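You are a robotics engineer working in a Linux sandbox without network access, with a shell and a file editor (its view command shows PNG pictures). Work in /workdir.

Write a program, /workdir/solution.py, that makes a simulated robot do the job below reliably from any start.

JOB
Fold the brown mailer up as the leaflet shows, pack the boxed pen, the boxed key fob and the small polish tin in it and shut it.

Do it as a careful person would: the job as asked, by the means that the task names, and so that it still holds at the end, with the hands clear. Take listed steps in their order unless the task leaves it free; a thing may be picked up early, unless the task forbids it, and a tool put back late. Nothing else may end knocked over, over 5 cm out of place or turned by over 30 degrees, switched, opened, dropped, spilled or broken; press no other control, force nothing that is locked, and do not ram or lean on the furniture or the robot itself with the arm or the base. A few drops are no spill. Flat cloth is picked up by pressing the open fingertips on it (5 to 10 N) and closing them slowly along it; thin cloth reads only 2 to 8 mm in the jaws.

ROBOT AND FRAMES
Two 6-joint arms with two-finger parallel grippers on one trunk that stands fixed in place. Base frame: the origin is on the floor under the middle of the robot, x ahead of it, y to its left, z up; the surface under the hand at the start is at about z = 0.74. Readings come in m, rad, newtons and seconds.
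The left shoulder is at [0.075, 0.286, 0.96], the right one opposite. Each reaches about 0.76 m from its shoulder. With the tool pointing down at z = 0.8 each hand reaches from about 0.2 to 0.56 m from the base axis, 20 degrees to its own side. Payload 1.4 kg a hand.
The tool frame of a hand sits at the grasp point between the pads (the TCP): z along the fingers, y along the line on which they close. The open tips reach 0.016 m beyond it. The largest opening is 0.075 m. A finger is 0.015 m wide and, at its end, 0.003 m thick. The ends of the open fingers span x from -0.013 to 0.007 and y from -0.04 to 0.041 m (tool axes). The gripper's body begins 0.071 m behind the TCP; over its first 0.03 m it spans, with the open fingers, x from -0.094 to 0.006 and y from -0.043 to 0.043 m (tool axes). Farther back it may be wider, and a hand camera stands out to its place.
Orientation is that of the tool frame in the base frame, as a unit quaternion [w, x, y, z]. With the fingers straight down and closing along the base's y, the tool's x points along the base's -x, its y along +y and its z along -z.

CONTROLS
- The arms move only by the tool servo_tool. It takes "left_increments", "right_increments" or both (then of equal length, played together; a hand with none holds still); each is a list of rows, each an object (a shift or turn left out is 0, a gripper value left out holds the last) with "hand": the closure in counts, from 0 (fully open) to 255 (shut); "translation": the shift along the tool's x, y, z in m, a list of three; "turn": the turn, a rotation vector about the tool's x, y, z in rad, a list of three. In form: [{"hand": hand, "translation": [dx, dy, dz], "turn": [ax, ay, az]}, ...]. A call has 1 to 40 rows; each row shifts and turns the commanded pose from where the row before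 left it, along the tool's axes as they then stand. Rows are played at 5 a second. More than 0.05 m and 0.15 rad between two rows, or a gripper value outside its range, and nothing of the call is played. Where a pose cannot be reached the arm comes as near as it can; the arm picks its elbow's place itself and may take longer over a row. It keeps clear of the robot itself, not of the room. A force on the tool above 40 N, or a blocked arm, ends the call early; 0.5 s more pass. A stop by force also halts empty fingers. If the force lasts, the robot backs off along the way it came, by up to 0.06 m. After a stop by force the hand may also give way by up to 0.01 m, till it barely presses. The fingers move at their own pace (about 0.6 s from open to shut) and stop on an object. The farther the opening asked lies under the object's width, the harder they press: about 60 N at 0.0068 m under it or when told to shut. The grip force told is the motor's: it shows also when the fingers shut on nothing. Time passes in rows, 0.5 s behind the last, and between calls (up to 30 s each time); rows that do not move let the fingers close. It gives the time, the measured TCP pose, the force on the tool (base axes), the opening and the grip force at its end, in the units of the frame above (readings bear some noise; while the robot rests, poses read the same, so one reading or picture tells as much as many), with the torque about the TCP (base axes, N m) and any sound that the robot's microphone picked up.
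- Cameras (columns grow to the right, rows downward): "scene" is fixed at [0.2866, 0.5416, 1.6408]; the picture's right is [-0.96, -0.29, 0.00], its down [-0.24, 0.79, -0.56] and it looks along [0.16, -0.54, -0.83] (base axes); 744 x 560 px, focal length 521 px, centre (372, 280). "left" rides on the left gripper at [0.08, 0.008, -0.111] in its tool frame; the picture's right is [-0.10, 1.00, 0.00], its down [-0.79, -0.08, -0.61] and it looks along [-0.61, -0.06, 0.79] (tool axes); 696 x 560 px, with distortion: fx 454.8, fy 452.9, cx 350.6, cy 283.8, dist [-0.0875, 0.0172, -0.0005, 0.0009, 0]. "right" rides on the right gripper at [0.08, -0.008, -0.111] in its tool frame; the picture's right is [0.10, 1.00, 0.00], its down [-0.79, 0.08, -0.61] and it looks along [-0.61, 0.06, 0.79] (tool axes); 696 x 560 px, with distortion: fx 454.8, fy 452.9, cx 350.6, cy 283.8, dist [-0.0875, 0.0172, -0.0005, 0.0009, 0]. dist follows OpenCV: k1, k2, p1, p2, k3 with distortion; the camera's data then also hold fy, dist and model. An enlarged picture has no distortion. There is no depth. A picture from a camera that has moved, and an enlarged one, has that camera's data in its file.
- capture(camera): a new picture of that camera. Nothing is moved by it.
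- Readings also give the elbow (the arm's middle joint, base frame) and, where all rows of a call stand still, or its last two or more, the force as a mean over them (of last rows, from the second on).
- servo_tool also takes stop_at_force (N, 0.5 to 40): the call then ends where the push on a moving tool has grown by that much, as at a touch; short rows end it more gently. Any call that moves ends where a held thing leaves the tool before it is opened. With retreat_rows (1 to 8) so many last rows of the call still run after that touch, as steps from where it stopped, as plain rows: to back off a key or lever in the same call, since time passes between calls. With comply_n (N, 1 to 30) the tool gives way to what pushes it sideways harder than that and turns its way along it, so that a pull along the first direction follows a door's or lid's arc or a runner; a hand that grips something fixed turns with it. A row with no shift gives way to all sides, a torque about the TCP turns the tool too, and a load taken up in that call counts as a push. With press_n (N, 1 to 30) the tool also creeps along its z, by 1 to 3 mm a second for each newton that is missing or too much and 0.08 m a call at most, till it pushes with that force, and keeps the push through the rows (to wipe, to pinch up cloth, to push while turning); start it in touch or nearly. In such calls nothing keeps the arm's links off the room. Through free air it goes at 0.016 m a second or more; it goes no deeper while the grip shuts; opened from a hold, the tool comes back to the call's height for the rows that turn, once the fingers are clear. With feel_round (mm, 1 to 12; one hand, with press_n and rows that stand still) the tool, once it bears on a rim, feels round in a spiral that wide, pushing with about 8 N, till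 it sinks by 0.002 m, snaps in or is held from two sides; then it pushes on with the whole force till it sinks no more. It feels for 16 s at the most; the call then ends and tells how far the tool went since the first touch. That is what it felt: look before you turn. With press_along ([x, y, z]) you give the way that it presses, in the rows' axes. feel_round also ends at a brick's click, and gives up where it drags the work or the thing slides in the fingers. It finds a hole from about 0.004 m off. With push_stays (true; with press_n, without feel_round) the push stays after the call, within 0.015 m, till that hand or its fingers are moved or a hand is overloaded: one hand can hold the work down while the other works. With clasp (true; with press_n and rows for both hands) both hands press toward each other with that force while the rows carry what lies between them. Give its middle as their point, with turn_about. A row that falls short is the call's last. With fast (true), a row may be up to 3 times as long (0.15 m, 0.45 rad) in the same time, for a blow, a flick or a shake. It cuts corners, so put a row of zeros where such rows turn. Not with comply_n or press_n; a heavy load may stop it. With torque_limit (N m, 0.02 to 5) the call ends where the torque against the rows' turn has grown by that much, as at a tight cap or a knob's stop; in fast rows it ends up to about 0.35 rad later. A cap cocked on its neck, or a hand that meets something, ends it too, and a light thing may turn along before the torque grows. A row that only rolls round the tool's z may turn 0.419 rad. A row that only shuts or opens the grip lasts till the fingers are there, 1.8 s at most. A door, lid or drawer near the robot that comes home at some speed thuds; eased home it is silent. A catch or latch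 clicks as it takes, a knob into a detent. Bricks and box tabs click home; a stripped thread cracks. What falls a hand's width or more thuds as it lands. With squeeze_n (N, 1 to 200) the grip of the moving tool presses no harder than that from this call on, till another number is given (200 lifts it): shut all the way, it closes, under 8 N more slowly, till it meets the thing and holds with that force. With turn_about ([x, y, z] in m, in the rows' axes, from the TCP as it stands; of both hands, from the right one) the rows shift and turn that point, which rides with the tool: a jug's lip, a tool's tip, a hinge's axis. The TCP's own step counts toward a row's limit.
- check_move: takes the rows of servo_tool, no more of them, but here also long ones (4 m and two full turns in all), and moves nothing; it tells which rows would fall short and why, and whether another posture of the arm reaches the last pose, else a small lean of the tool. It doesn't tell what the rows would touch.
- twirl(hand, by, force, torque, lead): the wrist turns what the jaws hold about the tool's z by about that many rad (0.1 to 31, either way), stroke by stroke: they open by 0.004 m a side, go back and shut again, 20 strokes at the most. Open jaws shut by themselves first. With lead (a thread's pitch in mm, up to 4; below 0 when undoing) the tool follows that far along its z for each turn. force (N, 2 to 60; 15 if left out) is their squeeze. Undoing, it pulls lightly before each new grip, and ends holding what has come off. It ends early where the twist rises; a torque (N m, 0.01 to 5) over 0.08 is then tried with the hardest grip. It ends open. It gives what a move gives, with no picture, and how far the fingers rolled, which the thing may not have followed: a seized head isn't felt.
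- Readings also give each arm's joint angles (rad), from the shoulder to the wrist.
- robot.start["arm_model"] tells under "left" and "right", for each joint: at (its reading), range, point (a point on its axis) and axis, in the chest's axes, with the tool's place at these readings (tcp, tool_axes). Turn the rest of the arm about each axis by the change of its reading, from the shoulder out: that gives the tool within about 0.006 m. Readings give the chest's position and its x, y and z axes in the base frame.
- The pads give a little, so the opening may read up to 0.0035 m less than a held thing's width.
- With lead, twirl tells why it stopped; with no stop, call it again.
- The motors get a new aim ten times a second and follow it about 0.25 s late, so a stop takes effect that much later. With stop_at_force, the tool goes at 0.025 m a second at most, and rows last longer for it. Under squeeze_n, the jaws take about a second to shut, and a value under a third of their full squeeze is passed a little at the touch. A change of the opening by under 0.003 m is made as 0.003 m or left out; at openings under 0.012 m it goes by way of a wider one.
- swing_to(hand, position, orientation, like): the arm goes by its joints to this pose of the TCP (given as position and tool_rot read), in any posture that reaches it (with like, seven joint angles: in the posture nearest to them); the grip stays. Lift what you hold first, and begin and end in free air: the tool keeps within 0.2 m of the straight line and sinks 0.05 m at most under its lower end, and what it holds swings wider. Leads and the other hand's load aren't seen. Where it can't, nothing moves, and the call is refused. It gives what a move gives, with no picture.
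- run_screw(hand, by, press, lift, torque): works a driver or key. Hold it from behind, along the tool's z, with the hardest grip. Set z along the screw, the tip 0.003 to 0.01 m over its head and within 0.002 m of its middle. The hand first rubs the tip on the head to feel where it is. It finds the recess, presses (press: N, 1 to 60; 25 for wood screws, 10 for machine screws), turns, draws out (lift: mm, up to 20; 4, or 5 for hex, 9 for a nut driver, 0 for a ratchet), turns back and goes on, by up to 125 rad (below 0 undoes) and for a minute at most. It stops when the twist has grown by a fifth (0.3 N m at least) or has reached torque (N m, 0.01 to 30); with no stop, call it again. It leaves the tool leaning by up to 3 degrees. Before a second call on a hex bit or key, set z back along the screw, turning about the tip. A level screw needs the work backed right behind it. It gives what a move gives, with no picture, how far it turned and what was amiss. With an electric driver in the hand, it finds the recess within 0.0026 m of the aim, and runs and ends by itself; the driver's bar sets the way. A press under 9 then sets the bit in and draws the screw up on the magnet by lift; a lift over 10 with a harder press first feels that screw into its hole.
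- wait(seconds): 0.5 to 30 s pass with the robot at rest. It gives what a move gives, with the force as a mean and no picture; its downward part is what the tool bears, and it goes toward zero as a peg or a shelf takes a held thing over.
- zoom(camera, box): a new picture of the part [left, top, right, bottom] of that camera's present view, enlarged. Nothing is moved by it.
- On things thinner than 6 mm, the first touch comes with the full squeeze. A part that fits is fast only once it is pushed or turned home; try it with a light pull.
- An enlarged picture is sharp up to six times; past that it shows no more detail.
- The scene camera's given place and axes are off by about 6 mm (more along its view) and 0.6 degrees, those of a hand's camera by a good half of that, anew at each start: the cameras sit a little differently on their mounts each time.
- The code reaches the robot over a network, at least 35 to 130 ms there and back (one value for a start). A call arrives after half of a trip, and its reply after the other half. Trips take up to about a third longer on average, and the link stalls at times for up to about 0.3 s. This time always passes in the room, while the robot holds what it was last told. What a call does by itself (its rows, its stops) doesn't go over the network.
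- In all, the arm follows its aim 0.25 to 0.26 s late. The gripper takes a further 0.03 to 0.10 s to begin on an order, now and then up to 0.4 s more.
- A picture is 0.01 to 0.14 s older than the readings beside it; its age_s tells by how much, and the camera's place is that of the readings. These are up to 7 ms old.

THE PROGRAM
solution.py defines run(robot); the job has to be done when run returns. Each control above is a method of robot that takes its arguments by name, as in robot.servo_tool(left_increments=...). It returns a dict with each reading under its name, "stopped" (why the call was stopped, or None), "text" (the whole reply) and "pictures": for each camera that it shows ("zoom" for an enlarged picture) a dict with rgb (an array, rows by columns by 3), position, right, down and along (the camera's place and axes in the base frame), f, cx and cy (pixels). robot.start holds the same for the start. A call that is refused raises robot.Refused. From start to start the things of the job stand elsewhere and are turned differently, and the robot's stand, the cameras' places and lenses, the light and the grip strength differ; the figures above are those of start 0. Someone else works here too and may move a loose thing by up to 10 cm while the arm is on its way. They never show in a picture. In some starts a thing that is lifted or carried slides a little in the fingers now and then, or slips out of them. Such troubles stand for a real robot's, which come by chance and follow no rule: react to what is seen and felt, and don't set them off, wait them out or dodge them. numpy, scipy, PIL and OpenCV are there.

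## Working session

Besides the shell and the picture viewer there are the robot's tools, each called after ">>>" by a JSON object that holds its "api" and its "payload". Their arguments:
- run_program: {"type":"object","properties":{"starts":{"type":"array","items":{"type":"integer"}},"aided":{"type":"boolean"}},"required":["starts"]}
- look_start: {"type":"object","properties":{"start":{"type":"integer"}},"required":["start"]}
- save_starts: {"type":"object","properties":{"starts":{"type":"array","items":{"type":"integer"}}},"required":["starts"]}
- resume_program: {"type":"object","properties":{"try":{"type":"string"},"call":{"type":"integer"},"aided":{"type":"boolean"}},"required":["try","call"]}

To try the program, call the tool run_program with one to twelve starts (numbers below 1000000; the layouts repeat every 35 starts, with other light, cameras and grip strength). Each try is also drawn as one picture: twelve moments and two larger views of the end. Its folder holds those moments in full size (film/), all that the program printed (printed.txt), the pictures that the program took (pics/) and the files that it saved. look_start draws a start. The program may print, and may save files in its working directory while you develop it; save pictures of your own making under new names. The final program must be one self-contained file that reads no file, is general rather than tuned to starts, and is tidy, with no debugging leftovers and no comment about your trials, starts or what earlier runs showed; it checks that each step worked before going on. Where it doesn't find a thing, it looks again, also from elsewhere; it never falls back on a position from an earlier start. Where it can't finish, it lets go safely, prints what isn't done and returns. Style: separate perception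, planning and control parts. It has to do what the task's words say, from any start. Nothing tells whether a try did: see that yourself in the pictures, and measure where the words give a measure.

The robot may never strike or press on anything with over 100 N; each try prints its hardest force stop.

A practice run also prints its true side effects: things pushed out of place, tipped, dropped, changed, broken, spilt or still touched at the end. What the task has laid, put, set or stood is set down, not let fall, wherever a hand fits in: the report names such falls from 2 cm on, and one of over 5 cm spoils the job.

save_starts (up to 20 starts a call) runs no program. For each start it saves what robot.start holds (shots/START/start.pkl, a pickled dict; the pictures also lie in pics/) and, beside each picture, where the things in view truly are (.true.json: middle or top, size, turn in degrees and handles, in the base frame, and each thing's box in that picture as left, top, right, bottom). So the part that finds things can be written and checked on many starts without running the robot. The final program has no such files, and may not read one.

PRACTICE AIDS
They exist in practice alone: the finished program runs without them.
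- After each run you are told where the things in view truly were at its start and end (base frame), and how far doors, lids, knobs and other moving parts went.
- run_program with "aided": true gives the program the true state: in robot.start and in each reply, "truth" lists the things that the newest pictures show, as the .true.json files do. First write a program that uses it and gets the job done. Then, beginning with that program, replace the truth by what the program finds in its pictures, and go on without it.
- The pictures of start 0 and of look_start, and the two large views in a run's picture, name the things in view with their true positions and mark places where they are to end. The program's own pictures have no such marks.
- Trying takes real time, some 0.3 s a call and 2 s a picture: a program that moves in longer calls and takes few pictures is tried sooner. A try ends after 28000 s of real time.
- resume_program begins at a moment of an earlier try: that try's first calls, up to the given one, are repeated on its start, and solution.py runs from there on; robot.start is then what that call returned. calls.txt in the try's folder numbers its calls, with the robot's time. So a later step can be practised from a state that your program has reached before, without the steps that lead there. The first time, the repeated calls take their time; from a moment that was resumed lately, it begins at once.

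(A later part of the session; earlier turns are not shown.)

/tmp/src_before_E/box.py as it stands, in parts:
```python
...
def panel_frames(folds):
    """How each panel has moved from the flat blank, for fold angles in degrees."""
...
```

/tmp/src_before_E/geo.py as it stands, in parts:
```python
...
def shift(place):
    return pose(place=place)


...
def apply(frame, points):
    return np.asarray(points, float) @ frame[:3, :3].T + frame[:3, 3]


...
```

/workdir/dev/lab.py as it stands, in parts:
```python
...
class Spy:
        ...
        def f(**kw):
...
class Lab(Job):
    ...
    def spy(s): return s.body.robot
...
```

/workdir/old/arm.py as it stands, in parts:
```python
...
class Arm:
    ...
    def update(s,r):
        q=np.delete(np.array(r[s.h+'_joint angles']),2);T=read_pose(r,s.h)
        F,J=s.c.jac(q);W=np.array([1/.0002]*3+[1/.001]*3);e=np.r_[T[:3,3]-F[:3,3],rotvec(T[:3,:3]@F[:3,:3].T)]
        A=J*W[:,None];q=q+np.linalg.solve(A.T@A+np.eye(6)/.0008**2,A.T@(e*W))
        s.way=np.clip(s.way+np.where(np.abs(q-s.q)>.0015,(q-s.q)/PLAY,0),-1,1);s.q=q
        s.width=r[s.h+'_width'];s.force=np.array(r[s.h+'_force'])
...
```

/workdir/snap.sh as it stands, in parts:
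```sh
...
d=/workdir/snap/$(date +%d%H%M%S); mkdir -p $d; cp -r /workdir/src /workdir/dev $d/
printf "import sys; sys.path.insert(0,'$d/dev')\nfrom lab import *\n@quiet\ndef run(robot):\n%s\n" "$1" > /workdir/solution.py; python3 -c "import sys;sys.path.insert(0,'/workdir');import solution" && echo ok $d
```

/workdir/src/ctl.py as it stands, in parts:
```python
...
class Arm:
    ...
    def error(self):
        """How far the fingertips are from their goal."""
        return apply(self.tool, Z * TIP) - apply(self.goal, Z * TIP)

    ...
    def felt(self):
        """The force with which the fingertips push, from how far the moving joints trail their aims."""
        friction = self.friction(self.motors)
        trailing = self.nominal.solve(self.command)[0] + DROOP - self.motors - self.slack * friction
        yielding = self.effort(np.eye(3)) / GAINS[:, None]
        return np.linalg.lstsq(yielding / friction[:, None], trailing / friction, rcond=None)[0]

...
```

```bash
cd /workdir; cat src/geo.py; for d in runs/095_*; do echo == $d; awk '/^PLAN roll/{p=1} p' $d/log.txt | cut -c1-150 | grep -E "PLAN|pinch|bear|lock|SOUND|!!|press|grip" | head -24; done
```

```text
from contextlib import suppress
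from copy import copy
from functools import partial
from itertools import islice

import cv2
import numpy as np
from scipy.optimize import least_squares
from scipy.sparse.csgraph import dijkstra
from scipy.spatial import ConvexHull
from scipy.spatial.transform import Rotation


class Trouble(Exception):
    """A step that cannot be planned or did not work."""


# ======================================================================================================================
# Geometry
# ======================================================================================================================

X, Y, Z = np.eye(3)
DEG = np.pi / 180
TABLE = 0.74
HANDS = ('left', 'right')
SIGN = {'left': 1, 'right': -1}
OTHER = {'left': 'right', 'right': 'left'}


def unit(vector):
    vector = np.asarray(vector, float)
    return vector / np.linalg.norm(vector, axis=-1, keepdims=True)


def rot(axis, angle=1.0):
    """Rotation matrices of the rotation vectors axis * angle."""
    vector = np.asarray(axis, float) * np.asarray(angle, float)[..., None]
    turns = np.linalg.norm(vector, axis=-1)[..., None, None] / np.pi
    skew = np.cross(np.eye(3), vector[..., None, :])
    return np.eye(3) + np.sinc(turns) * skew + 0.5 * np.sinc(turns / 2) ** 2 * (skew @ skew)


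def rotvec(matrix):
    return Rotation.from_matrix(matrix).as_rotvec()


def pose(turn=np.eye(3), place=(0, 0, 0)):
    turn, place = np.asarray(turn, float), np.asarray(place, float)
    result = np.zeros(np.broadcast_shapes(turn.shape[:-2], place.shape[:-1]) + (4, 4))
    result[..., :3, :3], result[..., :3, 3], result[..., 3, 3] = turn, place, 1
    return result


def shift(place):
    return pose(place=place)


def turned(matrix, vector):
    return (matrix[..., :3, :3] @ np.asarray(vector, float)[..., None])[..., 0]


def inv(frame):
    back = np.swapaxes(frame[..., :3, :3], -1, -2)
    return pose(back, -turned(back, frame[..., :3, 3]))


def apply(frame, points):
    return np.asarray(points, float) @ frame[:3, :3].T + frame[:3, 3]


def about(point, axis, angle):
    """Motion that turns about the line through the point."""
    turn = rot(axis, angle)
    return pose(turn, point - turned(turn, point))


def twist(vector):
    return pose(rot(vector[3:6]), vector[:3])


def untwist(frame):
    return np.r_[frame[:3, 3], rotvec(frame[:3, :3])]


def axes(z, x):
    """Orientation with the given z axis and its x axis as near as may be to the given one."""
    z = unit(z)
    y = unit(np.cross(z, x))
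    return np.stack(np.broadcast_arrays(np.cross(y, z), y, z), -1)


def on_table(x, y, yaw):
    return pose(rot(Z, yaw), np.stack(np.broadcast_arrays(x, y, TABLE), -1))


def heading(frame):
    return np.arctan2(frame[..., 1, 0], frame[..., 0, 0])


def gap(first, second):
    """Distance and angle between two poses."""
    step = untwist(inv(first) @ second)
    return np.linalg.norm(step[:3]), np.linalg.norm(step[3:])


def line(start, ends, step=0.01, turn=0.08):
    """Poses in small steps from the start through the ends."""
    path = []
    for end in ends:
        distance, angle = gap(start, end)
        count = max(1, int(np.ceil(max(distance / step, angle / turn))))
        path += [start @ twist(untwist(inv(start) @ end) * (k + 1) / count) for k in range(count)]
        start = end
    return path


def grid(*ranges):
    """All combinations of the values, as one flat array for each range."""
    return [values.ravel() for values in np.meshgrid(*ranges, indexing='ij')]


# ======================================================================================================================
# Model of an arm
# ======================================================================================================================

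STRAIGHT = np.array([0, 0, np.pi / 2, 0, np.pi / 2, 0])
LOWEST = np.array([-2.583, -1.536, 0.035, -1.536, 0.035, -2.059])
HIGHEST = np.array([3.019, 2.059, 3.054, 1.536, 3.107, 2.059])
GAINS = np.array([80, 80, 80, 10, 10, 10])
FLEX = np.array([0, 0.06, 0.06, 0.55, 0.55, 0]) * DEG
OPEN = 0.075
TIP = 0.015
HEEL = np.array([0.006, 0, -0.067])


class Chain:
    """Kinematics of an arm; base and offset hold what calibration found out about it."""

    def __init__(self, hand):
        self.sign = side = SIGN[hand]
        places = [(0.06, 0.9191), (0.08, 0.96), (0.08, 1.224), (0.325, 1.284), (0.399, 1.284), (0.4343, 1.284)]
        self.points = np.array([(x, 0.3 * side, z) for x, z in places])
        self.axes = np.array([-side * Z, Y, Y, Y, side * Z, -side * X])
        self.home = pose(axes(X, -Z), [0.5653, 0.3 * side, 1.24])
        self.base, self.offset = np.eye(4), np.zeros(6)

    def links(self, joints):
        """How each link has moved from the straight posture."""
        steps = about(self.points, self.axes, joints + self.offset - STRAIGHT)
        frames = [self.base]
        for k in range(6):
            frames.append(frames[-1] @ steps[..., k, :, :])
        return np.stack(frames[1:], -3)

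    def tool(self, joints):
        return self.links(joints)[..., 5, :, :] @ self.home

    def joint_lines(self, joints):
        links = self.links(joints)
        return turned(links, self.points) + links[..., :3, 3], turned(links, self.axes)

    def jacobian(self, joints):
        points, directions = self.joint_lines(joints)
        return np.r_[np.cross(directions, self.tool(joints)[:3, 3] - points).T, directions.T]

    def effort(self, joints, force, contact=Z * TIP):
        """Torque on each joint while the hand's point of contact pushes with the force."""
        points, directions = self.joint_lines(joints)
        tip = (self.tool(joints) @ shift(contact))[..., None, :3, 3]
        return np.cross(directions, tip - points) @ force

    def solve(self, tool):
        """Joint angles for tool poses, and by how many rad they are within the arm's range."""
        tool = inv(self.base) @ tool
        wrist = tool[..., :3, 3] - 0.044 * tool[..., :3, 0] - 0.1663 * tool[..., :3, 2] - self.points[0]
        azimuth = np.arctan2(wrist[..., 1], wrist[..., 0])
        local = rot(Z, -azimuth) @ tool[..., :3, :3] @ self.home[:3, :3].T
        yaw = np.arcsin(np.clip(local[..., 1, 0], -1, 1))
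        pitch = (np.arctan2(-local[..., 2, 0], local[..., 0, 0]) + 1.5) % (2 * np.pi) - 1.5
        rest = rot(Z, -yaw) @ rot(Y, -pitch) @ local
        roll = np.arctan2(rest[..., 2, 1], rest[..., 1, 1])
        out = np.hypot(wrist[..., 0], wrist[..., 1]) - 0.02 - 0.074 * np.cos(pitch)
        up = wrist[..., 2] - 0.0409 + 0.074 * np.sin(pitch)
        upper, fore, span = 0.264, np.hypot(0.245, 0.06), np.hypot(out, up)
        bend = np.arccos(np.clip((span ** 2 - upper ** 2 - fore ** 2) / (2 * upper * fore), -1, 1))
        shoulder = np.arctan2(out, up) - np.arctan2(fore * np.sin(bend), upper + fore * np.cos(bend))
        elbow = bend + np.arctan2(0.06, 0.245)
        joints = np.stack([-self.sign * azimuth, shoulder, elbow, pitch - shoulder - elbow + np.pi / 2,
                           np.pi / 2 + self.sign * yaw, -self.sign * roll], -1) - self.offset
        margin = np.minimum(np.minimum(joints - LOWEST, HIGHEST - joints).min(-1), (bend - 0.25) / 2)
        return joints, margin - 10 * np.maximum(span - upper - fore, 0)


def finger_spheres():
    """Spheres that fill a finger, as x, y from the pad, z and radius in the tool's axes."""
    spheres = []
    for z, back, radius in ((0.0135, -0.0065, 0.0015), (0.007, -0.012, 0.002), (-0.001, -0.019, 0.003),
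                            (-0.011, -0.028, 0.004), (-0.023, -0.038, 0.006), (-0.036, -0.05, 0.009),
                            (-0.051, -0.085, 0.012)):
        count = int((0.0065 - back - 2 * radius) / (0.008 + radius)) + 2
        spheres += [(x, radius, z, radius) for x in np.linspace(back + radius, 0.0065 - radius, count)]
    return np.array(spheres)


FINGER = finger_spheres()
PALM = np.array([(x, y, -0.079, 0.019) for x in np.linspace(-0.078, -0.01, 4) for y in (-0.028, 0, 0.028)]
                + [(-0.044, 0, z, 0.034) for z in (-0.11, -0.135, -0.165)]
                + [(x, 0, -0.111, 0.009) for x in (0, 0.02, 0.04, 0.06)] + [(0.083, 0, -0.114, 0.022)])
LIMBS = np.array([(1, 0.08, z, 0.045) for z in (1.1, 1.16, 1.224)]
                 + [(2, x, 1.284, 0.042) for x in np.linspace(0.11, 0.325, 6)]
                 + [(3, 0.36, 1.32, 0.035), (3, 0.399, 1.33, 0.038)])
RADII = np.r_[FINGER[:, 3], FINGER[:, 3], PALM[:, 3], LIMBS[:, 3]]
DEPTHS = np.r_[FINGER[:, 2], FINGER[:, 2], PALM[:, 2], -np.ones(len(LIMBS))]
BULK = 0.006 + np.r_[np.zeros(2 * len(FINGER) + len(PALM) - 1), 0.03, np.full(len(LIMBS), 0.016)]


def hand_spheres(tool, width):
    finger = FINGER[:, :3] + Y * width / 2
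    local = np.r_[finger, finger * [1, -1, 1], PALM[:, :3]]
    return local @ np.swapaxes(tool[..., :3, :3], -1, -2) + tool[..., None, :3, 3]


def arm_spheres(chain, joints, width):
    """Centres of the spheres that fill an arm; RADII holds their sizes."""
    links = chain.links(joints)
    carriers = links[..., LIMBS[:, 0].astype(int), :, :]
    limbs = turned(carriers, np.c_[LIMBS[:, 1], np.full(len(LIMBS), 0.3 * chain.sign), LIMBS[:, 2]])
    return np.concatenate([hand_spheres(links[..., 5, :, :] @ chain.home, width), limbs + carriers[..., :3, 3]], -2)
== runs/095_start0
PLAN roll the right inner wall over 0.55
  pinch 0.0122 789 1508s [ 8.1  3.7 12.9] F[ 4.9  0.9 -8.6] k1.5 FW88 BW79 ROW90 RWT52 RIW121
  pinch 0.0082 790 1511s [ 7.6  2.9 12.2] F[ 3.5  0.9 -7.2] k1.5 FW88 BW80 ROW90 RWT55 RIW124
  press 10 0.0143 794 1517s [ 7.8  2.9 11.7] F[-0.1 -5.  -8.8] k1.5 FW88 BW82 ROW90 RWT56 RIW120
  press 16 0.0139 795 1519s [ 7.9  3.2 12.1] F[  1.   -5.1 -14.7] k1.5 FW88 BW82 ROW90 RWT60 RIW116
  press 22 0.0139 796 1520s [6.6 2.2 8.8] F[  3.3  -4.4 -19.9] k1.5 FW88 BW82 ROW90 RWT66 RIW111
  press 28 0.0139 797 1521s [6.4 2.9 6.5] F[  4.2  -4.8 -25.3] k1.5 FW88 BW83 ROW90 RWT69 RIW107
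  press 28 0.0139 798 1522s [6.4 2.8 6.5] F[  4.1  -4.8 -25.2] k1.5 FW88 BW83 ROW90 RWT70 RIW107
  press 10 0.0122 801 1532s [6.8 3.1 7.2] F[  2.9  -3.1 -16.5] k1.5 FW88 BW83 ROW90 RWT69 RIW108
  press 16 0.0122 802 1533s [7.4 3.8 8.5] F[  6.   -2.  -22.9] k1.5 FW88 BW83 ROW90 RWT69 RIW109
  press 22 0.0119 803 1534s [6.9 3.5 7.6] F[  3.   -4.3 -19.7] k1.5 FW88 BW83 ROW90 RWT69 RIW109
  press 28 0.0119 804 1536s [6.4 3.4 6.2] F[  4.   -4.5 -25.4] k1.5 FW88 BW83 ROW90 RWT69 RIW109
  press 28 0.0119 805 1537s [6.4 3.2 6. ] F[  2.3  -5.5 -25.1] k1.5 FW88 BW83 ROW90 RWT69 RIW109
  press 10 0.0129 808 1542s [7.4 3.1 7.2] F[  3.   -2.6 -17.3] k1.5 FW88 BW83 ROW90 RWT70 RIW108
  press 16 0.0129 809 1544s [7.7 3.6 8.6] F[  6.2  -1.5 -23.8] k1.5 FW88 BW83 ROW90 RWT70 RIW108
  press 22 0.0129 810 1545s [7.3 3.6 9.2] F[  3.9  -3.5 -22.1] k1.5 FW88 BW83 ROW90 RWT70 RIW108
  press 28 0.0129 811 1546s [6.9 3.3 6.3] F[  4.1  -4.  -26.3] k1.5 FW88 BW83 ROW90 RWT70 RIW108
  press 28 0.0129 812 1547s [7.  3.2 6. ] F[  4.   -4.1 -26.1] k1.5 FW88 BW83 ROW90 RWT70 RIW108
  press 10 0.0136 815 1553s [7.7 4.6 7.6] F[  2.3  -3.5 -15.8] k1.5 FW88 BW83 ROW90 RWT70 RIW108
  press 16 0.0136 816 1554s [8.2 5.3 9. ] F[  4.9  -2.6 -20.6] k1.5 FW88 BW83 ROW90 RWT70 RIW109
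  press 22 0.0136 817 1555s [7.5 4.7 7.8] F[  2.7  -4.1 -20.1] k1.5 FW88 BW83 ROW90 RWT70 RIW108
  press 28 0.0136 818 1556s [7.2 4.9 6.3] F[  3.8  -4.3 -25.9] k1.5 FW88 BW83 ROW90 RWT70 RIW108
  press 28 0.0136 819 1557s [7.2 4.9 6.3] F[  3.8  -4.3 -25.9] k1.5 FW88 BW83 ROW90 RWT70 RIW108
  press 10 0.0133 822 1563s [8.3 4.3 7.4] F[  2.3  -3.  -16.6] k1.5 FW88 BW83 ROW90 RWT70 RIW109
== runs/095_start11
PLAN roll the right inner wall over 0.65
  pinch 0.0252 781 1495s [ 7.6  9.4 14.3] F[ 2.6  0.2 -5.4] k1.6 FW88 BW76 ROW90 RWT36 RIW115
  pinch 0.0185 782 1498s [ 7.6  6.5 14.1] F[ 3.1  0.8 -6. ] k1.6 FW88 BW78 ROW90 RWT44 RIW117
  pinch 0.0089 783 1502s [ 6.6  3.1 13.2] F[ 2.4  1.2 -5. ] k1.6 FW88 BW80 ROW90 RWT53 RIW124
  press 10 0.0129 787 1507s [8.3 5.2 8.4] F[-0.7 -5.7 -5.2] k1.6 FW88 BW82 ROW90 RWT54 RIW122
  press 16 0.0126 788 1508s [8.2 5.6 8.2] F[  1.6  -4.8 -10.5] k1.6 FW88 BW82 ROW90 RWT56 RIW119
  press 22 0.0122 789 1509s [7.  5.4 6.5] F[  1.5  -6.2 -16.1] k1.6 FW88 BW82 ROW90 RWT62 RIW114
  press 28 0.0122 790 1510s [6.  5.1 1.3] F[  2.2  -6.7 -21. ] k1.6 FW88 BW82 ROW90 RWT66 RIW110
  press 28 0.0122 791 1512s [6.1 5.2 1. ] F[  2.1  -6.8 -20.8] k1.6 FW88 BW83 ROW90 RWT69 RIW107
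  press 10 0.0129 794 1517s [7.4 3.5 3.7] F[  1.2  -3.6 -13.4] k1.6 FW88 BW83 ROW90 RWT70 RIW108
  press 16 0.0129 795 1518s [8.2 4.9 6.2] F[  1.6  -4.4 -12.4] k1.6 FW88 BW83 ROW90 RWT70 RIW108
  press 22 0.0129 796 1519s [7.4 4.7 5.5] F[  2.1  -5.4 -15.4] k1.6 FW88 BW83 ROW90 RWT70 RIW108
  press 28 0.0129 797 1520s [6.5 4.3 1.1] F[  2.9  -5.8 -20.5] k1.6 FW88 BW83 ROW90 RWT70 RIW108
  press 28 0.0129 798 1522s [6.5 4.2 1.1] F[  2.9  -5.8 -20.6] k1.6 FW88 BW83 ROW90 RWT70 RIW108
  press 10 0.0141 801 1532s [7.4 4.6 3.6] F[  1.4  -3.4 -13.7] k1.6 FW88 BW83 ROW90 RWT70 RIW108
  press 16 0.0141 802 1533s [7.4 4.5 4.5] F[  0.5  -5.2 -12.9] k1.6 FW88 BW83 ROW90 RWT70 RIW108
  press 22 0.0141 803 1534s [7.8 5.4 5.6] F[  2.1  -5.3 -15.5] k1.6 FW88 BW83 ROW90 RWT70 RIW108
  press 28 0.0141 804 1535s [6.8 5.2 0.9] F[  3.   -5.7 -20.7] k1.6 FW88 BW83 ROW90 RWT70 RIW108
  press 28 0.0141 805 1536s [6.7 5.  0.9] F[  2.9  -5.7 -20.6] k1.6 FW88 BW83 ROW90 RWT70 RIW108
  press 10 0.0129 808 1542s [7.6 4.3 3.5] F[  1.3  -3.3 -13.8] k1.6 FW88 BW83 ROW90 RWT70 RIW108
  press 16 0.0129 809 1543s [8.4 5.7 5.9] F[  1.6  -4.3 -12.2] k1.6 FW88 BW83 ROW90 RWT70 RIW108
  press 22 0.0129 810 1544s [7.9 5.9 5.6] F[  2.2  -5.2 -15.8] k1.6 FW88 BW83 ROW90 RWT70 RIW108
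  press 28 0.0129 811 1545s [7.  5.5 0.9] F[  3.   -5.6 -20.8] k1.6 FW88 BW83 ROW90 RWT70 RIW108
  press 28 0.0129 812 1546s [6.9 5.4 0.9] F[  2.9  -5.6 -20.8] k1.6 FW88 BW83 ROW90 RWT70 RIW108
== runs/095_start17
PLAN roll the right inner wall over 0.54
  pinch 0.0148 682 1357s [11.3  1.9 12. ] F[ 1.1  2.3 -5.3] k1.5 FW88 BW78 ROW90 RWT49 RIW120
  pinch 0.0086 683 1361s [12.3 -0.7 11.9] F[ 1.2  2.7 -5.7] k1.5 FW88 BW80 ROW90 RWT55 RIW124
   !! 686 stopped stopped in row 3 (right hand): the held thing left the tool; the commanded pose is now the measured one
  press 10 0.0129 690 1368s [12.2  0.1 11.6] F[ -0.6  -2.8 -11.2] k1.5 FW88 BW82 ROW90 RWT55 RIW121
  press 16 0.0127 691 1370s [12.2  0.1 11.8] F[  2.3  -1.6 -17.3] k1.5 FW88 BW82 ROW90 RWT57 RIW119
  press 22 0.0126 692 1371s [11.3 -1.5  8.3] F[  2.9  -2.  -22.2] k1.5 FW88 BW82 ROW90 RWT61 RIW115
  press 28 0.0123 693 1372s [10.9 -1.4  6.3] F[  3.8  -2.3 -27.8] k1.5 FW88 BW82 ROW90 RWT65 RIW112
  press 28 0.0123 694 1373s [10.9 -1.4  6.2] F[  3.7  -2.4 -27.7] k1.5 FW88 BW83 ROW90 RWT66 RIW110
   SOUND 696 click, click
PLAN roll the right inner wall over -inf
PLAN roll the right inner wall over -inf
PLAN roll the right inner wall over -inf
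== runs/095_start2
PLAN roll the right inner wall over 0.56
  pinch 0.0300 828 1620s [13.1  9.4 19.3] F[-2.6 -1.4 -1.3] k1.7 FW87 BW75 ROW90 RWT31 RIW114
  pinch 0.0270 829 1623s [13.4  8.  19. ] F[-2.5 -1.2 -1.7] k1.7 FW87 BW76 ROW90 RWT35 RIW115
  pinch 0.0211 830 1626s [13.6  5.4 18.8] F[-1.8 -0.5 -2.9] k1.7 FW87 BW77 ROW90 RWT41 RIW117
  pinch 0.0166 831 1629s [13.7  3.5 18.4] F[-1.4 -0.1 -3.6] k1.7 FW87 BW79 ROW90 RWT47 RIW118
  pinch 0.0092 832 1632s [14.3  0.6 18. ] F[ 0.7  1.3 -4.9] k1.7 FW87 BW80 ROW90 RWT54 RIW124
  press 10 0.0133 836 1637s [14.   1.2 13.6] F[-1.5 -4.6 -9. ] k1.7 FW87 BW82 ROW90 RWT54 RIW122
   !! 837 stopped stopped in row 3 (right hand): the held thing left the tool; the commanded pose is now the measured one
PLAN roll the right inner wall over 0.60
  pinch 0.0022 878 1701s [0.6 1.6 0.7] F[-0.3 -0.3 -0. ] k0.5 FW88 BW74 ROW14 RWT47 RIW126
  press 10 0.0133 882 1706s [-0.8 -5.   2.5] F[  1.7  -0.2 -11.7] k0.5 FW88 BW74 ROW7 RWT47 RIW132
  press 16 0.0133 883 1708s [ 0.8 -4.3  4.2] F[  2.5  -0.5 -17.9] k0.5 FW88 BW74 ROW7 RWT47 RIW132
  press 22 0.0133 884 1709s [-0.4 -6.3  0.3] F[  3.1  -0.8 -23.2] k0.5 FW89 BW74 ROW7 RWT47 RIW132
  press 28 0.0133 885 1710s [-0.6 -6.9 -0.1] F[  5.6  -0.1 -29.7] k0.5 FW89 BW74 ROW7 RWT47 RIW132
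  press 28 0.0133 886 1711s [-0.5 -6.9 -0.2] F[  5.5  -0.1 -29.6] k0.5 FW89 BW74 ROW7 RWT47 RIW132
  press 10 0.0133 889 1717s [ 4.1 -0.2  0.7] F[  3.4  -2.7 -16.5] k0.5 FW89 BW74 ROW8 RWT44 RIW134
  press 16 0.0133 890 1718s [5.  1.2 2.8] F[  3.9  -2.7 -20.6] k0.5 FW89 BW74 ROW8 RWT44 RIW134
  press 22 0.0133 891 1720s [ 3.7 -0.   2.5] F[  6.6  -1.8 -27.1] k0.5 FW89 BW74 ROW8 RWT44 RIW134
  press 28 0.0133 892 1721s [ 3.2 -0.6  0.4] F[  5.5  -2.2 -28.4] k0.5 FW89 BW74 ROW8 RWT44 RIW134
  press 28 0.0133 893 1722s [ 3.2 -0.6  0.5] F[  5.5  -2.2 -28.4] k0.5 FW89 BW74 ROW8 RWT44 RIW134
  press 10 0.0137 896 1728s [ 5.9 -0.6  1.1] F[  3.7  -2.8 -17.3] k0.5 FW90 BW74 ROW7 RWT44 RIW133
  press 16 0.0137 897 1729s [7.1 0.5 3.6] F[  6.   -1.8 -21.9] k0.5 FW89 BW74 ROW7 RWT44 RIW133
  press 22 0.0137 898 1730s [ 5.2 -0.8  2.1] F[  7.2  -1.5 -28.3] k0.5 FW89 BW74 ROW7 RWT44 RIW133
  press 28 0.0137 899 1732s [ 4.8 -1.1  1. ] F[  6.1  -2.5 -29. ] k0.5 FW89 BW74 ROW7 RWT44 RIW133
== runs/095_start5
PLAN roll the right inner wall over 0.60
   !! 665 stopped stopped in row 1 (right hand): the held thing left the tool; the commanded pose is now the measured one
   !! 668 stopped stopped in row 2 (right hand): the held thing left the tool; the commanded pose is now the measured one
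PLAN roll the right inner wall over 0.60
  pinch 0.0019 708 1393s [0.3 1.5 0.2] F[-0.6 -0.5  0.4] k0.5 FW87 BW76 ROW10 RWT42 RIW105
   !! 710 right hand out of reach, approached as far as the arm can row 1 (row 1: the arm can't take that pose from this posture; short by 0.0 m and 0
  press 10 0.0127 714 1400s [ 3.4  2.  -0.6] F[ 1.7 -4.  -9.7] k0.5 FW87 BW76 RWT37 RIW112
  press 16 0.0127 715 1401s [ 3.8  2.8 -0.3] F[  2.8  -4.1 -15.7] k0.5 FW87 BW76 RWT37 RIW112
  press 22 0.0127 716 1402s [4.  4.  0.1] F[  4.7  -3.5 -19.6] k0.5 FW88 BW76 RWT37 RIW112
  press 28 0.0127 717 1403s [ 1.7  2.1 -6.2] F[  4.9  -4.2 -23.9] k0.5 FW88 BW76 RWT37 RIW112
  press 28 0.0127 718 1405s [ 1.7  2.2 -6.3] F[  4.9  -4.2 -23.9] k0.5 FW88 BW76 RWT37 RIW112
  press 10 0.0127 721 1411s [ 4.2  2.1 -2.8] F[  3.3  -1.8 -17.1] k0.5 FW88 BW76 RWT37 RIW111
  press 16 0.0127 722 1412s [ 5.2  3.7 -0.7] F[  2.4  -3.  -17.7] k0.5 FW88 BW76 RWT37 RIW111
  press 22 0.0127 723 1413s [ 4.3  3.6 -1.3] F[  3.8  -3.3 -19.3] k0.5 FW88 BW76 RWT37 RIW111
  press 28 0.0127 724 1414s [ 2.9  2.3 -6.3] F[  4.1  -4.7 -22.6] k0.5 FW88 BW76 RWT37 RIW111
  press 28 0.0127 725 1416s [ 2.9  2.3 -6.3] F[  4.1  -4.7 -22.6] k0.5 FW88 BW76 RWT37 RIW111
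  press 10 0.0136 728 1422s [ 4.9  4.2 -2.7] F[  2.2  -2.3 -15.9] k0.5 FW89 BW76 RWT40 RIW108
  press 16 0.0136 729 1423s [ 5.6  5.1 -0.9] F[  3.4  -2.6 -17.3] k0.5 FW89 BW76 RWT40 RIW107
  press 22 0.0133 730 1424s [6.3 5.8 0.2] F[  2.9  -4.  -17.7] k0.5 FW89 BW76 RWT40 RIW107
  press 28 0.0133 731 1425s [ 4.2  3.8 -5.6] F[  4.1  -4.7 -23.4] k0.5 FW89 BW76 RWT40 RIW107
  press 28 0.0133 732 1426s [ 4.3  3.7 -5.5] F[  4.2  -4.7 -23.4] k0.5 FW89 BW76 RWT40 RIW107
  press 10 0.0133 735 1432s [ 6.1  4.7 -2.4] F[  1.7  -2.  -15.9] k0.5 FW89 BW76 RWT41 RIW106
  press 16 0.0133 736 1434s [ 6.8  6.1 -0.4] F[  2.7  -2.4 -16.9] k0.5 FW89 BW76 RWT41 RIW106
  press 22 0.0133 737 1435s [ 6.4  6.  -0.5] F[  2.1  -4.1 -16.9] k0.5 FW89 BW76 RWT41 RIW106
== runs/095_start9
PLAN roll the right inner wall over 0.54
  pinch 0.0290 681 1411s [10.6  9.1 17.3] F[-0.8 -0.3 -3.7] k1.7 FW88 BW76 ROW90 RWT32 RIW114
  pinch 0.0246 682 1414s [11.1  7.7 17.3] F[ 1.3  1.5 -5.4] k1.7 FW88 BW77 ROW90 RWT36 RIW115
  pinch 0.0180 683 1417s [11.3  4.7 16.6] F[ 1.6  2.  -5.9] k1.7 FW88 ROW90 RWT44 RIW118
  pinch 0.0095 684 1420s [11.9  1.4 16.4] F[ 2.1  2.6 -6.9] k1.7 FW88 ROW90 RWT52 RIW125
  press 10 0.0121 688 1426s [13.2  2.  12. ] F[ -0.8  -2.5 -13.1] k1.7 FW88 ROW90 RWT54 RIW122
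  press 16 0.0114 689 1427s [13.8  2.  12.5] F[  1.5  -2.3 -17.2] k1.7 FW88 ROW90 RWT55 RIW121
  press 22 0.0110 690 1428s [12.8  1.6 11.2] F[  2.5  -2.6 -22.6] k1.7 FW88 ROW90 RWT57 RIW120
   !! 691 stopped stopped in row 3 (right hand): the arm was blocked; the commanded pose is now the measured one
  TROUBLE stopped in row 3 (right hand): the arm was blocked; the commanded pose is now the measured one 693 1433s 
PLAN roll the right inner wall over 0.46
PLAN fold up the back wall 0.58
PLAN roll the right inner wall over 0.48
  pinch 0.0022 785 1637s [ 0.   2.4 -0.5] F[ 0.1 -0.1 -0.6] k0.5 FW88 BW76 ROW11 RWT43 RIW108
  press 10 0.0130 789 1642s [-0.3  2.5  0.6] F[-0.5 -3.3 -7.1] k0.5 FW88 BW76 RWT39 RIW110
  press 16 0.0130 790 1644s [0.4 4.  1.3] F[  0.4  -2.3 -15.6] k0.5 FW89 BW76 RWT39 RIW109
  press 22 0.0130 791 1645s [-0.6  3.   0.2] F[  2.9  -1.3 -21.8] k0.5 FW89 BW76 RWT39 RIW109
  press 28 0.0130 792 1646s [-1.7  2.2 -4.3] F[  3.5  -1.8 -26.9] k0.5 FW89 BW76 RWT39 RIW109
  press 28 0.0130 793 1647s [-1.7  2.2 -4.3] F[  3.4  -1.8 -26.9] k0.5 FW89 BW76 RWT39 RIW109
  press 10 0.0136 796 1653s [ 1.3  5.1 -1.5] F[  1.5  -1.5 -17. ] k0.5 FW89 BW76 ROW2 RWT40 RIW107
  press 16 0.0136 797 1655s [1.8 6.4 0.6] F[  2.7  -1.1 -19. ] k0.5 FW89 BW76 ROW2 RWT40 RIW107
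  press 22 0.0136 798 1656s [0.8 5.9 0.5] F[  2.5  -2.  -21.3] k0.5 FW89 BW76 ROW2 RWT40 RIW107
  press 28 0.0136 799 1657s [-0.2  5.4 -3.6] F[  3.2  -2.4 -26.4] k0.5 FW89 BW76 ROW2 RWT40 RIW107
  press 28 0.0136 800 1658s [ 0.1  5.2 -3.8] F[  3.2  -2.3 -26.6] k0.5 FW89 BW76 ROW2 RWT40 RIW107
```

```bash
cd /workdir; for f in $(grep -l "click" runs/*/log.txt runs/*/printed.txt 2>/dev/null); do echo "== $f"; grep -B7 -A1 -m2 "click" $f | cut -c1-170; done | head -150
```

```text
== runs/073_start17/log.txt
start 530 w0.0088 [90.0, 69.2, 110.8] tab v97.04 z3.51 ears 89.6 89.6 walls 86.07717517225 83.59325033107635 F [ 1.3  0.4 -3.8] heel [-28.4 102.4  86.4] tip [ 37.9 100.7 
pinch5 531 w0.0092 [90.0, 69.2, 110.8] tab v97.04 z3.51 ears 89.6 89.6 walls 86.0771752045118 83.59325847978234 F [ 0.1  0.1 -0.2] heel [-28.2 102.1  86.7] tip [ 38.1 100
f 8 533 w0.0094 [90.0, 69.1, 110.9] tab v97.05 z3.53 ears 89.6 89.6 walls 86.07717552695486 83.59327492240618 F [  0.6   0.4 -11. ] heel [-28.4 101.   85.6] tip [39.1 98.
f 16 534 w0.0095 [90.0, 69.2, 110.8] tab v97.04 z3.51 ears 89.6 89.6 walls 85.17795033808784 83.59327417420026 F [ -2.8   0.9 -14.7] heel [-27.6 101.2  83.5] tip [40.1 98
f 24 535 w0.0094 [90.0, 69.6, 110.4] tab v97.03 z3.47 ears 89.6 89.6 walls 86.07711256622402 83.0 F [ -5.7   1.6 -18.9] heel [-29.2 101.8  80.1] tip [38.2 99.5 26.5] tilt
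f 32 536 w0.0094 [89.9, 71.4, 108.7] tab v97.08 z3.28 ears 89.6 89.6 walls 85.5430773263705 83.1 F [ -7.7   2.  -24.4] heel [-29.  101.8  78.9] tip [38.6 99.6 25.4] tilt 
CK pressed 536
   SOUND 537 heard: click, click
loose 537 w0.0140 [89.7, 80.2, 99.1] tab v95.83 z2.30 ears 89.5 89.5 walls 86.38569974564834 83.5 F [ -8.2   3.9 -22.3] heel [-29.1 102.   78.3] tip [ 38.3 100.   24.7] t
== runs/074_start17/log.txt
  press 24 0.0090 479 818s [13.7 10.3 13.3] F[  3.7   0.8 -27.3] k2.0 (0.433 0.164 0.744 y5 t1) FW~83 BW=82 L~9 LFE=86 LBE=81 LOW=43 RFE=90 RBE=90 ROW=90 RWT=63 RIW=117
  loose 480 820s [14.  11.3 13.2] F[  2.5  -1.2 -23.4] k2.0 (0.433 0.164 0.745 y5 t2) FW~83 BW=83 L~9 LFE=86 LBE=81 LOW=42 RFE=90 RBE=90 ROW=90 RWT=65 RIW=110
  again 0.0085 483 824s [2.7 3.9 2.3] F[-0.4 -0.6 -0.3] k2.0 (0.424 0.158 0.742 y5 t0) FW~83 BW=82 L~9 LFE=86 LBE=80 LOW=41 RFE=90 RBE=90 ROW=90 RWT=62 RIW=118
  press 30 0.0085 486 828s [2.9 5.  6.2] F[  7.3   1.2 -30.3] k2.0 (0.424 0.157 0.742 y5 t0) FW~82 BW=82 L~10 LFE=86 LBE=80 LOW=41 RFE=90 RBE=90 ROW=90 RWT=62 RIW=118
  loose 487 834s [4.2 6.3 5.2] F[  5.8  -0.2 -30.4] k2.0 (0.424 0.157 0.742 y6 t1) FW~83 BW=83 L~9 LFE=86 LBE=80 LOW=41 RFE=90 RBE=90 ROW=90 RWT=72 RIW=103
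  again 0.0085 490 839s [1.  4.5 1.8] F[ 0.4 -0.8 -0.8] k2.0 (0.421 0.158 0.742 y5 t0) FW~84 BW=83 L~8 LFE=86 LBE=80 LOW=40 RFE=90 RBE=90 ROW=90 RWT=68 RIW=112
  press 35 0.0085 493 844s [2.3 5.3 6.3] F[ 10.4   2.3 -40.3] k2.0 (0.421 0.158 0.742 y5 t0) FW~84 BW=83 L~8 LFE=86 LBE=80 LOW=40 RFE=90 RBE=90 ROW=90 RWT=68 RIW=112
   SOUND 494 heard: click, click | click, click
  loose 494 845s [2.7 6.3 5.4] F[  7.9   0.3 -38.2] k2.0 (0.421 0.158 0.745 y5 t2) FW~84 BW=84 L~9 LFE=86 LBE=80 LOW=40 RFE=90 RBE=90 ROW=90 RWT=80 RIW=99
== runs/076_start17/log.txt
  press 24 0.0173 529 899s [11.2 -9.   9. ] F[ -1.4   2.5 -19.5] k1.2 (0.452 0.140 0.741 y2 t0) FW~88 BW=87 L~8 LFE=90 LBE=90 LOW=89 LWT=77 LIW=94 RFE=90 RBE=90 ROW=90 RW
  loose 530 901s [11.3 -9.   9. ] F[ -1.4   2.5 -19.3] k1.2 (0.452 0.140 0.741 y2 t0) FW~88 BW=87 L~8 LFE=90 LBE=90 LOW=89 LWT=77 LIW=94 RFE=90 RBE=90 ROW=90 RWT=91 RIW=9
  again 0.0118 533 905s [ 6.  -6.2  6. ] F[-1.9  1.5  0. ] k1.2 (0.451 0.140 0.743 y3 t1) FW~88 BW=88 L~8 LFE=90 LBE=90 LOW=90 LWT=70 LIW=106 RFE=90 RBE=90 ROW=90 RWT=91 
  press 30 0.0120 536 909s [ 6.1 -6.   5.5] F[  3.5   0.9 -28.9] k1.2 (0.451 0.140 0.741 y3 t0) FW~87 BW=88 L~8 LFE=90 LBE=90 LOW=90 LWT=70 LIW=107 RFE=90 RBE=90 ROW=90 R
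  loose 537 911s [ 6.8 -5.9  5.7] F[  2.8   1.  -28.2] k1.2 (0.451 0.140 0.741 y3 t0) FW~87 BW=88 L~8 LFE=90 LBE=90 LOW=90 LWT=71 LIW=106 RFE=90 RBE=90 ROW=90 RWT=90 RIW=
  again 0.0088 540 915s [ 1.1 -4.1  3.5] F[ 1.8  0.  -4. ] k1.2 (0.450 0.140 0.742 y4 t0) FW~88 BW=87 L~8 LFE=90 LBE=90 LOW=90 LWT=73 LIW=108 RFE=90 RBE=90 ROW=90 RWT=90 
  press 35 0.0088 543 919s [ 3.9 -4.7  5.1] F[  7.4   0.  -38.6] k1.2 (0.450 0.140 0.741 y4 t0) FW~87 BW=87 L~8 LFE=90 LBE=90 LOW=90 LWT=74 LIW=106 RFE=90 RBE=90 ROW=90 R
   SOUND 544 heard: click, click | click, click
   !! 544 stopped stopped in row 1 (left hand): the force on the tool passed its limit at 68 N (the readings are from after the stop); the commanded pose is now the measu
== runs/078_start17/log.txt
  pinch 0.0189 523 887s [ 6.1 -7.7  5.4] F[ 0.1  3.1 -2.4] k1.2 (0.451 0.142 0.742 y2 t0) FW=88 BW=87 L=8 LFE=90 LBE~90 LOW=89 LWT=86 LIW~54 RFE=90 RBE=90 ROW=90 RWT=91 R
  pinch 0.0179 524 890s [ 6.4 -7.4  5.6] F[ 0.1  3.1 -2.4] k1.2 (0.451 0.142 0.742 y2 t0) FW=88 BW=87 L=8 LFE=90 LBE~90 LOW=89 LWT=83 LIW~54 RFE=90 RBE=90 ROW=90 RWT=91 R
  pinch 0.0168 525 893s [ 7.  -7.1  6. ] F[-0.   3.1 -2.3] k1.2 (0.451 0.142 0.742 y2 t0) FW=88 BW=87 L=8 LFE=90 LBE~90 LOW=89 LWT=80 LIW~54 RFE=90 RBE=90 ROW=90 RWT=91 R
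  pinch 0.0151 526 896s [ 7.4 -6.6  6.2] F[-0.3  3.  -2. ] k1.2 (0.452 0.142 0.742 y2 t0) FW=88 BW=87 L=8 LFE=90 LBE~90 LOW=89 LWT=76 LIW~54 RFE=90 RBE=90 ROW=90 RWT=91 R
  pinch 0.0086 527 899s [ 6.8 -2.1  5.5] F[ 5.2  0.9 -7.2] k1.2 (0.451 0.142 0.741 y2 t0) FW=88 BW=87 L=8 LFE=90 LBE~90 LOW=90 LWT=72 LIW~54 RFE=90 RBE=90 ROW=90 RWT=91 R
CK pinched2 527
  loose 0.0127 529 902s [6.6 0.9 5. ] F[ 4.9  3.1 -9.1] k1.2 (0.451 0.143 0.742 y2 t0) FW=88 BW=87 L=8 LFE=90 LBE~90 LOW=90 LWT=77 LIW~54 RFE=90 RBE=90 ROW=90 RWT=91 RIW=
   SOUND 530 heard: click, click | click, click
  down 530 903s [8.2 0.5 9.7] F[ 3.7  3.2 -7.1] k1.2 (0.451 0.143 0.741 y2 t0) FW=88 BW=87 L=8 LFE=90 LBE~90 LOW=90 LWT=80 LIW~54 RFE=90 RBE=90 ROW=90 RWT=91 RIW=90
== runs/095_start17/log.txt
  press 16 0.0127 691 1370s [12.2  0.1 11.8] F[  2.3  -1.6 -17.3] k1.5 FW88 BW82 ROW90 RWT57 RIW119
  press 22 0.0126 692 1371s [11.3 -1.5  8.3] F[  2.9  -2.  -22.2] k1.5 FW88 BW82 ROW90 RWT61 RIW115
  press 28 0.0123 693 1372s [10.9 -1.4  6.3] F[  3.8  -2.3 -27.8] k1.5 FW88 BW82 ROW90 RWT65 RIW112
   FORCE 694 {'right': 31}
  press 28 0.0123 694 1373s [10.9 -1.4  6.2] F[  3.7  -2.4 -27.7] k1.5 FW88 BW83 ROW90 RWT66 RIW110
   FORCE 695 {'right': 30}
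  worked 8 0.0097 695 1376s [10.8 -2.3  4.8] F[  3.6  -1.4 -29.1] k1.5 FW88 BW83 ROW90 RWT76 RIW104
   SOUND 696 click, click
  worked 8 0.0135 696 1377s [10.2 -1.6  3.8] F[  2.1  -3.5 -28.4] k1.5 FW88 BW84 ROW90 RWT81 RIW98
== runs/097_start11/log.txt
press26 799 w12.6 89.7 70.0 106.0 v92.29 z6.85 ears 89.5 89.7 FW 87.9 BW 82.8 F [  3.2  -3.7 -26.4] e [5.  5.  2.3]
CK pressed 799
pinch8 800 w9.6 90.2 69.0 109.7 v95.49 z6.73 ears 89.8 90.5 FW 87.8 BW 83.0 F [  4.3  -2.5 -26.4] e [5.4 4.3 2.4]
loose 801 w13.3 89.8 69.8 108.9 v95.49 z6.69 ears 89.6 89.6 FW 87.8 BW 83.0 F [  3.1  -3.7 -26.6] e [5.3 5.4 2.5]
pinch15 802 w9.6 90.4 68.8 110.0 v95.60 z6.72 ears 90.4 90.2 FW 87.8 BW 83.0 F [  3.2  -3.5 -26.9] e [5.4 4.1 2.3]
loose 803 w13.3 89.8 69.7 109.1 v95.62 z6.70 ears 89.6 89.6 FW 87.8 BW 83.0 F [  2.8  -4.1 -25.9] e [5.3 5.3 2.6]
pinch25 804 w8.9 90.2 71.9 108.2 v97.04 z6.39 ears 89.8 89.8 FW 87.7 BW 83.2 F [  3.2  -3.4 -27.4] e [5.6 3.7 2.3]
   SOUND 805 click, click
loose 805 w13.3 89.6 81.2 98.2 v95.99 z5.40 ears 89.5 89.6 FW 87.7 BW 83.6 F [  3.3  -4.6 -26.8] e [6.8 4.1 1.8]
  File "/workdir/snap/01030731/dev/lk.py", line 11, in lock
    s.m=m;s.save('pinched');tab(s,m,'start');s.experiment(m);raise Stop()
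                                             ~~~~~~~~~~~~^^^
  File "/workdir/snap/01030731/dev/lk.py", line 23, in experiment
    for q in(8,15,25): do('pinch%d'%q,body.pinch,q,10);do('loose',body.grip,.0135)
                                                       ~~^^^^^^^^^^^^^^^^^^^^^^^^^
  File "/workdir/snap/01030731/dev/lk.py", line 19, in do
    if body.clicks>clicks: raise Stop()
                           ^^^^^^^^^^^^
```

```bash
cd /workdir; cat > dev/lk.py <<'EOF'
from lab import *
def tab(j,m,tag):
    t=j.spy.truth;h=m.hand;F=dict(FLAT);F.update({n:t[n]['now'] for n in PANELS if n in t});a=j.arms[h]
    p=apply(panel_frames(F)[h+' inner wall'],[0,.249*SIGN[h],CARD/2])*1e3
    v=lambda n:'%.1f%s'%(F[n],'' if n in j.spy.fresh else '~')
    R=j.world.place[:3,:3].T
    print(tag,j.spy.n,'w%.1f'%(a.width*1e3),*[v(h+' '+n) for n in('outer wall','wall top','inner wall')],'v%.2f z%.2f'%(abs(p[1]),p[2]),'BW',v('back wall'),'F',R@a.felt(),'e',R@a.error()*1e3,'read %.0f'%np.linalg.norm(j.spy.last[h+'_force']),'gap %.3f %.2f'%gap(a.command,a.reading))
class Stop(Exception): pass
class Lk(Lab):
    def lock(s,m):
        tab(s,m,'start');s.experiment(m);raise Stop()
    def break_off(s): raise Stop()
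    def experiment(s,m):
        body,hand,arm=s.body,m.hand,s.arms[m.hand]
        clicks,arm.contact,out=body.clicks,HEEL,3*SIGN[hand]*s.world.place[:3,1]
        def do(tag,f,*a,**k):
            f(hand,*a,**k);tab(s,m,tag)
            if body.clicks>clicks: raise Stop()
        def press(f):
            do('press%d'%f,body.bear,out+m.thrust*f)
        do('out',body.bear,out);do('loose',body.grip,.013)
        arm.goal=shift(Z*(arm.error()[2]-.004))@arm.goal
        for f in(10,18,26,26): press(f)
        do('wide',body.grip,.024);press(26);press(26);press(26)
        for k in range(2):
            press(12);do('pinch20',body.pinch,20,10);do('pinch3',body.pinch,3,6)
            for f in(20,26,26,26): press(f)
            do('loose',body.grip,.013);press(26);press(26)
EOF
sed -i 's/^from lab import \*$/from lab import */' dev/lk.py; ./snap.sh "    import lk;j=restore(robot,'095_start11/ck/0753.pkl',lk.Lk);j.work()"
```

```text
ok /workdir/snap/01053457
```

>>> {"api": "resume_program", "payload": {"try": "runs/095_start11", "call": 753, "aided": true}}

```text
start 11: the program ran to its end; ended at 1533 s after 54 calls; force stops 0; side effects: mb box front is still touched; mb box right side is still touched; mb box right roll is still touched; picture: runs/099_start11/film.png
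truly, at the start (base frame, m): brown mailer middle [0.365, 0.245, 0.741], turned -98.0 degrees; boxed pen middle [0.378, -0.173, 0.766], turned 64.0 degrees; brown mailer inside top [0.369, 0.245, 0.743], turned -98.0 degrees; boxed key fob middle [0.393, -0.098, 0.766], turned 64.0 degrees; small polish tin middle [0.506, -0.161, 0.766], turned 64.0 degrees; brown mailer back wall middle [0.461, 0.231, 0.741], turned to -0.0 degrees (shut 90.0, open 0.0); brown mailer right outer wall middle [0.345, 0.108, 0.741], turned to 0.0 degrees (shut 90.0, open 0.0); brown mailer front wall middle [0.269, 0.259, 0.741], turned to 0.0 degrees (shut 90.0, open 0.0); brown mailer right back ear middle [0.441, 0.105, 0.741], turned to 0.0 degrees (shut 90.0, open 0.0); brown mailer right wall top middle [0.339, 0.069, 0.741], turned to 0.0 degrees (shut 90.0, open 0.0); brown mailer right front ear middle [0.252, 0.133, 0.741], turned to -0.0 degrees (shut 90.0, open 0.0); order board middle [0.421, -0.153, 0.749], turned 64.0 degrees; brown mailer left outer wall middle [0.385, 0.383, 0.741], turned to 0.0 degrees (shut 90.0, open 0.0); brown mailer right inner wall middle [0.334, 0.032, 0.741], turned to 0.0 degrees (shut 90.0, open 0.0); brown mailer lid middle [0.555, 0.217, 0.741], turned to -0.0 degrees (shut 90.0, open 0.0); brown mailer left back ear middle [0.478, 0.358, 0.741], turned to 0.0 degrees (shut 90.0, open 0.0)
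truly, at the end (base frame, m): brown mailer middle [0.408, 0.229, 0.741], turned -84.0 degrees; boxed pen middle [0.378, -0.173, 0.766], turned 64.0 degrees; brown mailer inside top [0.412, 0.23, 0.743], turned -84.0 degrees; boxed key fob middle [0.393, -0.098, 0.766], turned 64.0 degrees; brown mailer right inner wall middle [0.417, 0.133, 0.779], turned to 98.9 degrees (shut 90.0, open 0.0); brown mailer right outer wall middle [0.418, 0.126, 0.777], turned to 89.6 degrees (shut 90.0, open 0.0); brown mailer right back ear middle [0.455, 0.133, 0.779], turned to 89.5 degrees (shut 90.0, open 0.0); brown mailer right wall top middle [0.418, 0.129, 0.813], turned to 80.4 degrees (shut 90.0, open 0.0); brown mailer right front ear middle [0.383, 0.126, 0.777], turned to 89.5 degrees (shut 90.0, open 0.0); brown mailer front wall middle [0.345, 0.223, 0.777], turned to 87.8 degrees (shut 90.0, open 0.0); brown mailer left front ear middle [0.363, 0.327, 0.777], turned to 86.4 degrees (shut 90.0, open 0.0); brown mailer right lid wing middle [0.486, 0.118, 0.872], turned to -0.0 degrees (shut 90.0, open 0.0); brown mailer back wall middle [0.473, 0.236, 0.777], turned to 83.7 degrees (shut 90.0, open 0.0); brown mailer left outer wall middle [0.394, 0.365, 0.755], turned to 23.1 degrees (shut 90.0, open 0.0); brown mailer left back ear middle [0.436, 0.34, 0.778], turned to 74.4 degrees (shut 90.0, open 0.0); brown mailer left wall top middle [0.391, 0.4, 0.772], turned to 16.5 degrees (shut 90.0, open 0.0)
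truly, parts that move: brown mailer back wall turns from 90 (shut) to 0 (open) degrees: -0 at the start, -0 to 83.7 on the way, 83.7 at the end; brown mailer right outer wall turns from 90 (shut) to 0 (open) degrees: 0 at the start, 0 to 90.4 on the way, 89.6 at the end; brown mailer front wall turns from 90 (shut) to 0 (open) degrees: 0 at the start, 0 to 88 on the way, 87.8 at the end; brown mailer right back ear turns from 90 (shut) to 0 (open) degrees: 0 at the start, 0 to 98.6 on the way, 89.5 at the end; brown mailer right wall top turns from 90 (shut) to 0 (open) degrees: 0 at the start, 0 to 80.4 on the way, 80.4 at the end; brown mailer right front ear turns from 90 (shut) to 0 (open) degrees: -0 at the start, -0 to 90.1 on the way, 89.5 at the end; brown mailer left outer wall turns from 90 (shut) to 0 (open) degrees: 0 at the start, 0 to 23.1 on the way, 23.1 at the end; brown mailer right inner wall turns from 90 (shut) to 0 (open) degrees: 0 at the start, 0 to 124.7 on the way, 98.9 at the end
EXC Stop()
```

```bash
cd /workdir; awk '/^start/{p=1} p' runs/099_start11/log.txt | cut -c1-170 | grep -v "^  File\|^    "
```

```text
start 785 w9.2 90.4 51.6 124.7 v93.63 z8.60 BW 79.5 F [ 2.2  1.4 -5.5] e [ 8.2  2.6 13.7] read 5 gap 0.040 0.11
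out 786 w8.9 90.4 53.5 124.1 v95.04 z8.35 BW 80.1 F [ 1.2 -0.6 -7.9] e [ 8.3  3.1 13.7] read 7 gap 0.054 0.17
loose 787 w14.1 90.2 47.9 121.9 v86.28 z9.87 BW 80.9 F [-0.6 -3.6 -4.5] e [ 8.2  3.8 13.7] read 5 gap 0.054 0.17
press10 788 w13.3 90.3 51.1 123.0 v91.08 z8.87 BW 81.2 F [-3.3 -7.3 -0.3] e [ 2.9  5.  -7.1] read 13 gap 0.090 0.29
   !! 789 stopped stopped in row 3 (right hand): the held thing left the tool; the commanded pose is now the measured one
press18 792 w12.6 90.2 55.4 119.6 v91.85 z8.38 BW 81.9 F [-1.7 -7.5 -8.2] e [ 1.9  5.  -8.3] read 18 gap 0.132 0.40
press26 793 w12.6 90.1 57.4 117.9 v92.09 z8.17 BW 82.0 F [ -0.1  -7.7 -16.2] e [ 2.1  6.2 -7.9] read 24 gap 0.175 0.51
press26 794 w12.6 90.0 59.1 116.3 v92.11 z8.01 BW 82.1 F [ -1.4  -8.9 -16. ] e [ 2.   6.  -8.3] read 24 gap 0.175 0.51
wide 795 w24.1 89.1 65.9 98.1 v78.58 z10.10 BW 82.2 F [ -0.5  -9.8 -17.1] e [ 3.8  9.3 -8.1] read 23 gap 0.178 0.53
press26 796 w24.1 89.0 69.1 94.9 v78.45 z9.80 BW 82.3 F [ -0.6  -9.9 -17.1] e [ 3.8  9.6 -8.3] read 23 gap 0.178 0.53
press26 797 w24.1 89.0 71.7 92.2 v78.22 z9.54 BW 82.4 F [ -0.7 -10.1 -16.9] e [ 3.8  9.6 -8.7] read 23 gap 0.178 0.53
press26 798 w24.1 89.0 72.9 91.0 v78.18 z9.41 BW 82.4 F [ -0.8 -10.1 -16.9] e [ 4.   9.6 -8.7] read 23 gap 0.178 0.53
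press12 799 w24.1 89.0 73.3 90.5 v78.05 z9.40 BW 82.5 F [ -0.6  -6.9 -13.3] e [  3.2   8.2 -11. ] read 13 gap 0.104 0.33
pinch20 800 w12.6 90.4 69.2 106.2 v91.55 z6.85 BW 82.8 F [  0.3  -4.3 -13.2] e [  3.   5. -10.] read 13 gap 0.101 0.32
pinch3 801 w8.9 89.9 71.4 108.7 v97.08 z6.48 BW 83.1 F [  0.3  -3.9 -13.5] e [  3.    2.7 -10.3] read 11 gap 0.099 0.31
press20 802 w8.9 89.9 71.4 108.7 v97.08 z6.48 BW 83.1 F [ -0.4  -6.2 -14.5] e [ 2.9  2.8 -9.2] read 18 gap 0.141 0.42
press26 803 w8.9 89.9 71.5 108.6 v97.08 z6.47 BW 83.2 F [  0.7  -7.1 -19.1] e [ 3.   3.7 -8.6] read 24 gap 0.173 0.50
press26 804 w8.9 89.9 71.6 108.5 v97.07 z6.46 BW 83.2 F [  0.7  -7.  -19.2] e [ 3.   3.7 -8.6] read 23 gap 0.173 0.50
press26 805 w8.9 89.9 71.7 108.4 v97.07 z6.45 BW 83.2 F [  0.7  -7.  -19.2] e [ 3.   3.7 -8.6] read 24 gap 0.173 0.50
loose 806 w12.2 89.6 80.1 99.3 v96.02 z5.52 BW 83.4 F [ -1.1  -8.5 -18.8] e [ 3.   4.4 -9.9] read 24 gap 0.173 0.51
   SOUND 807 click, click
press26 807 w12.2 89.6 80.4 98.9 v95.89 z5.49 BW 83.6 F [ -1.   -8.5 -18.9] e [ 3.   4.5 -9.8] read 25 gap 0.173 0.51
lk.Stop

CK fail 807
real 202 cpu 3
```

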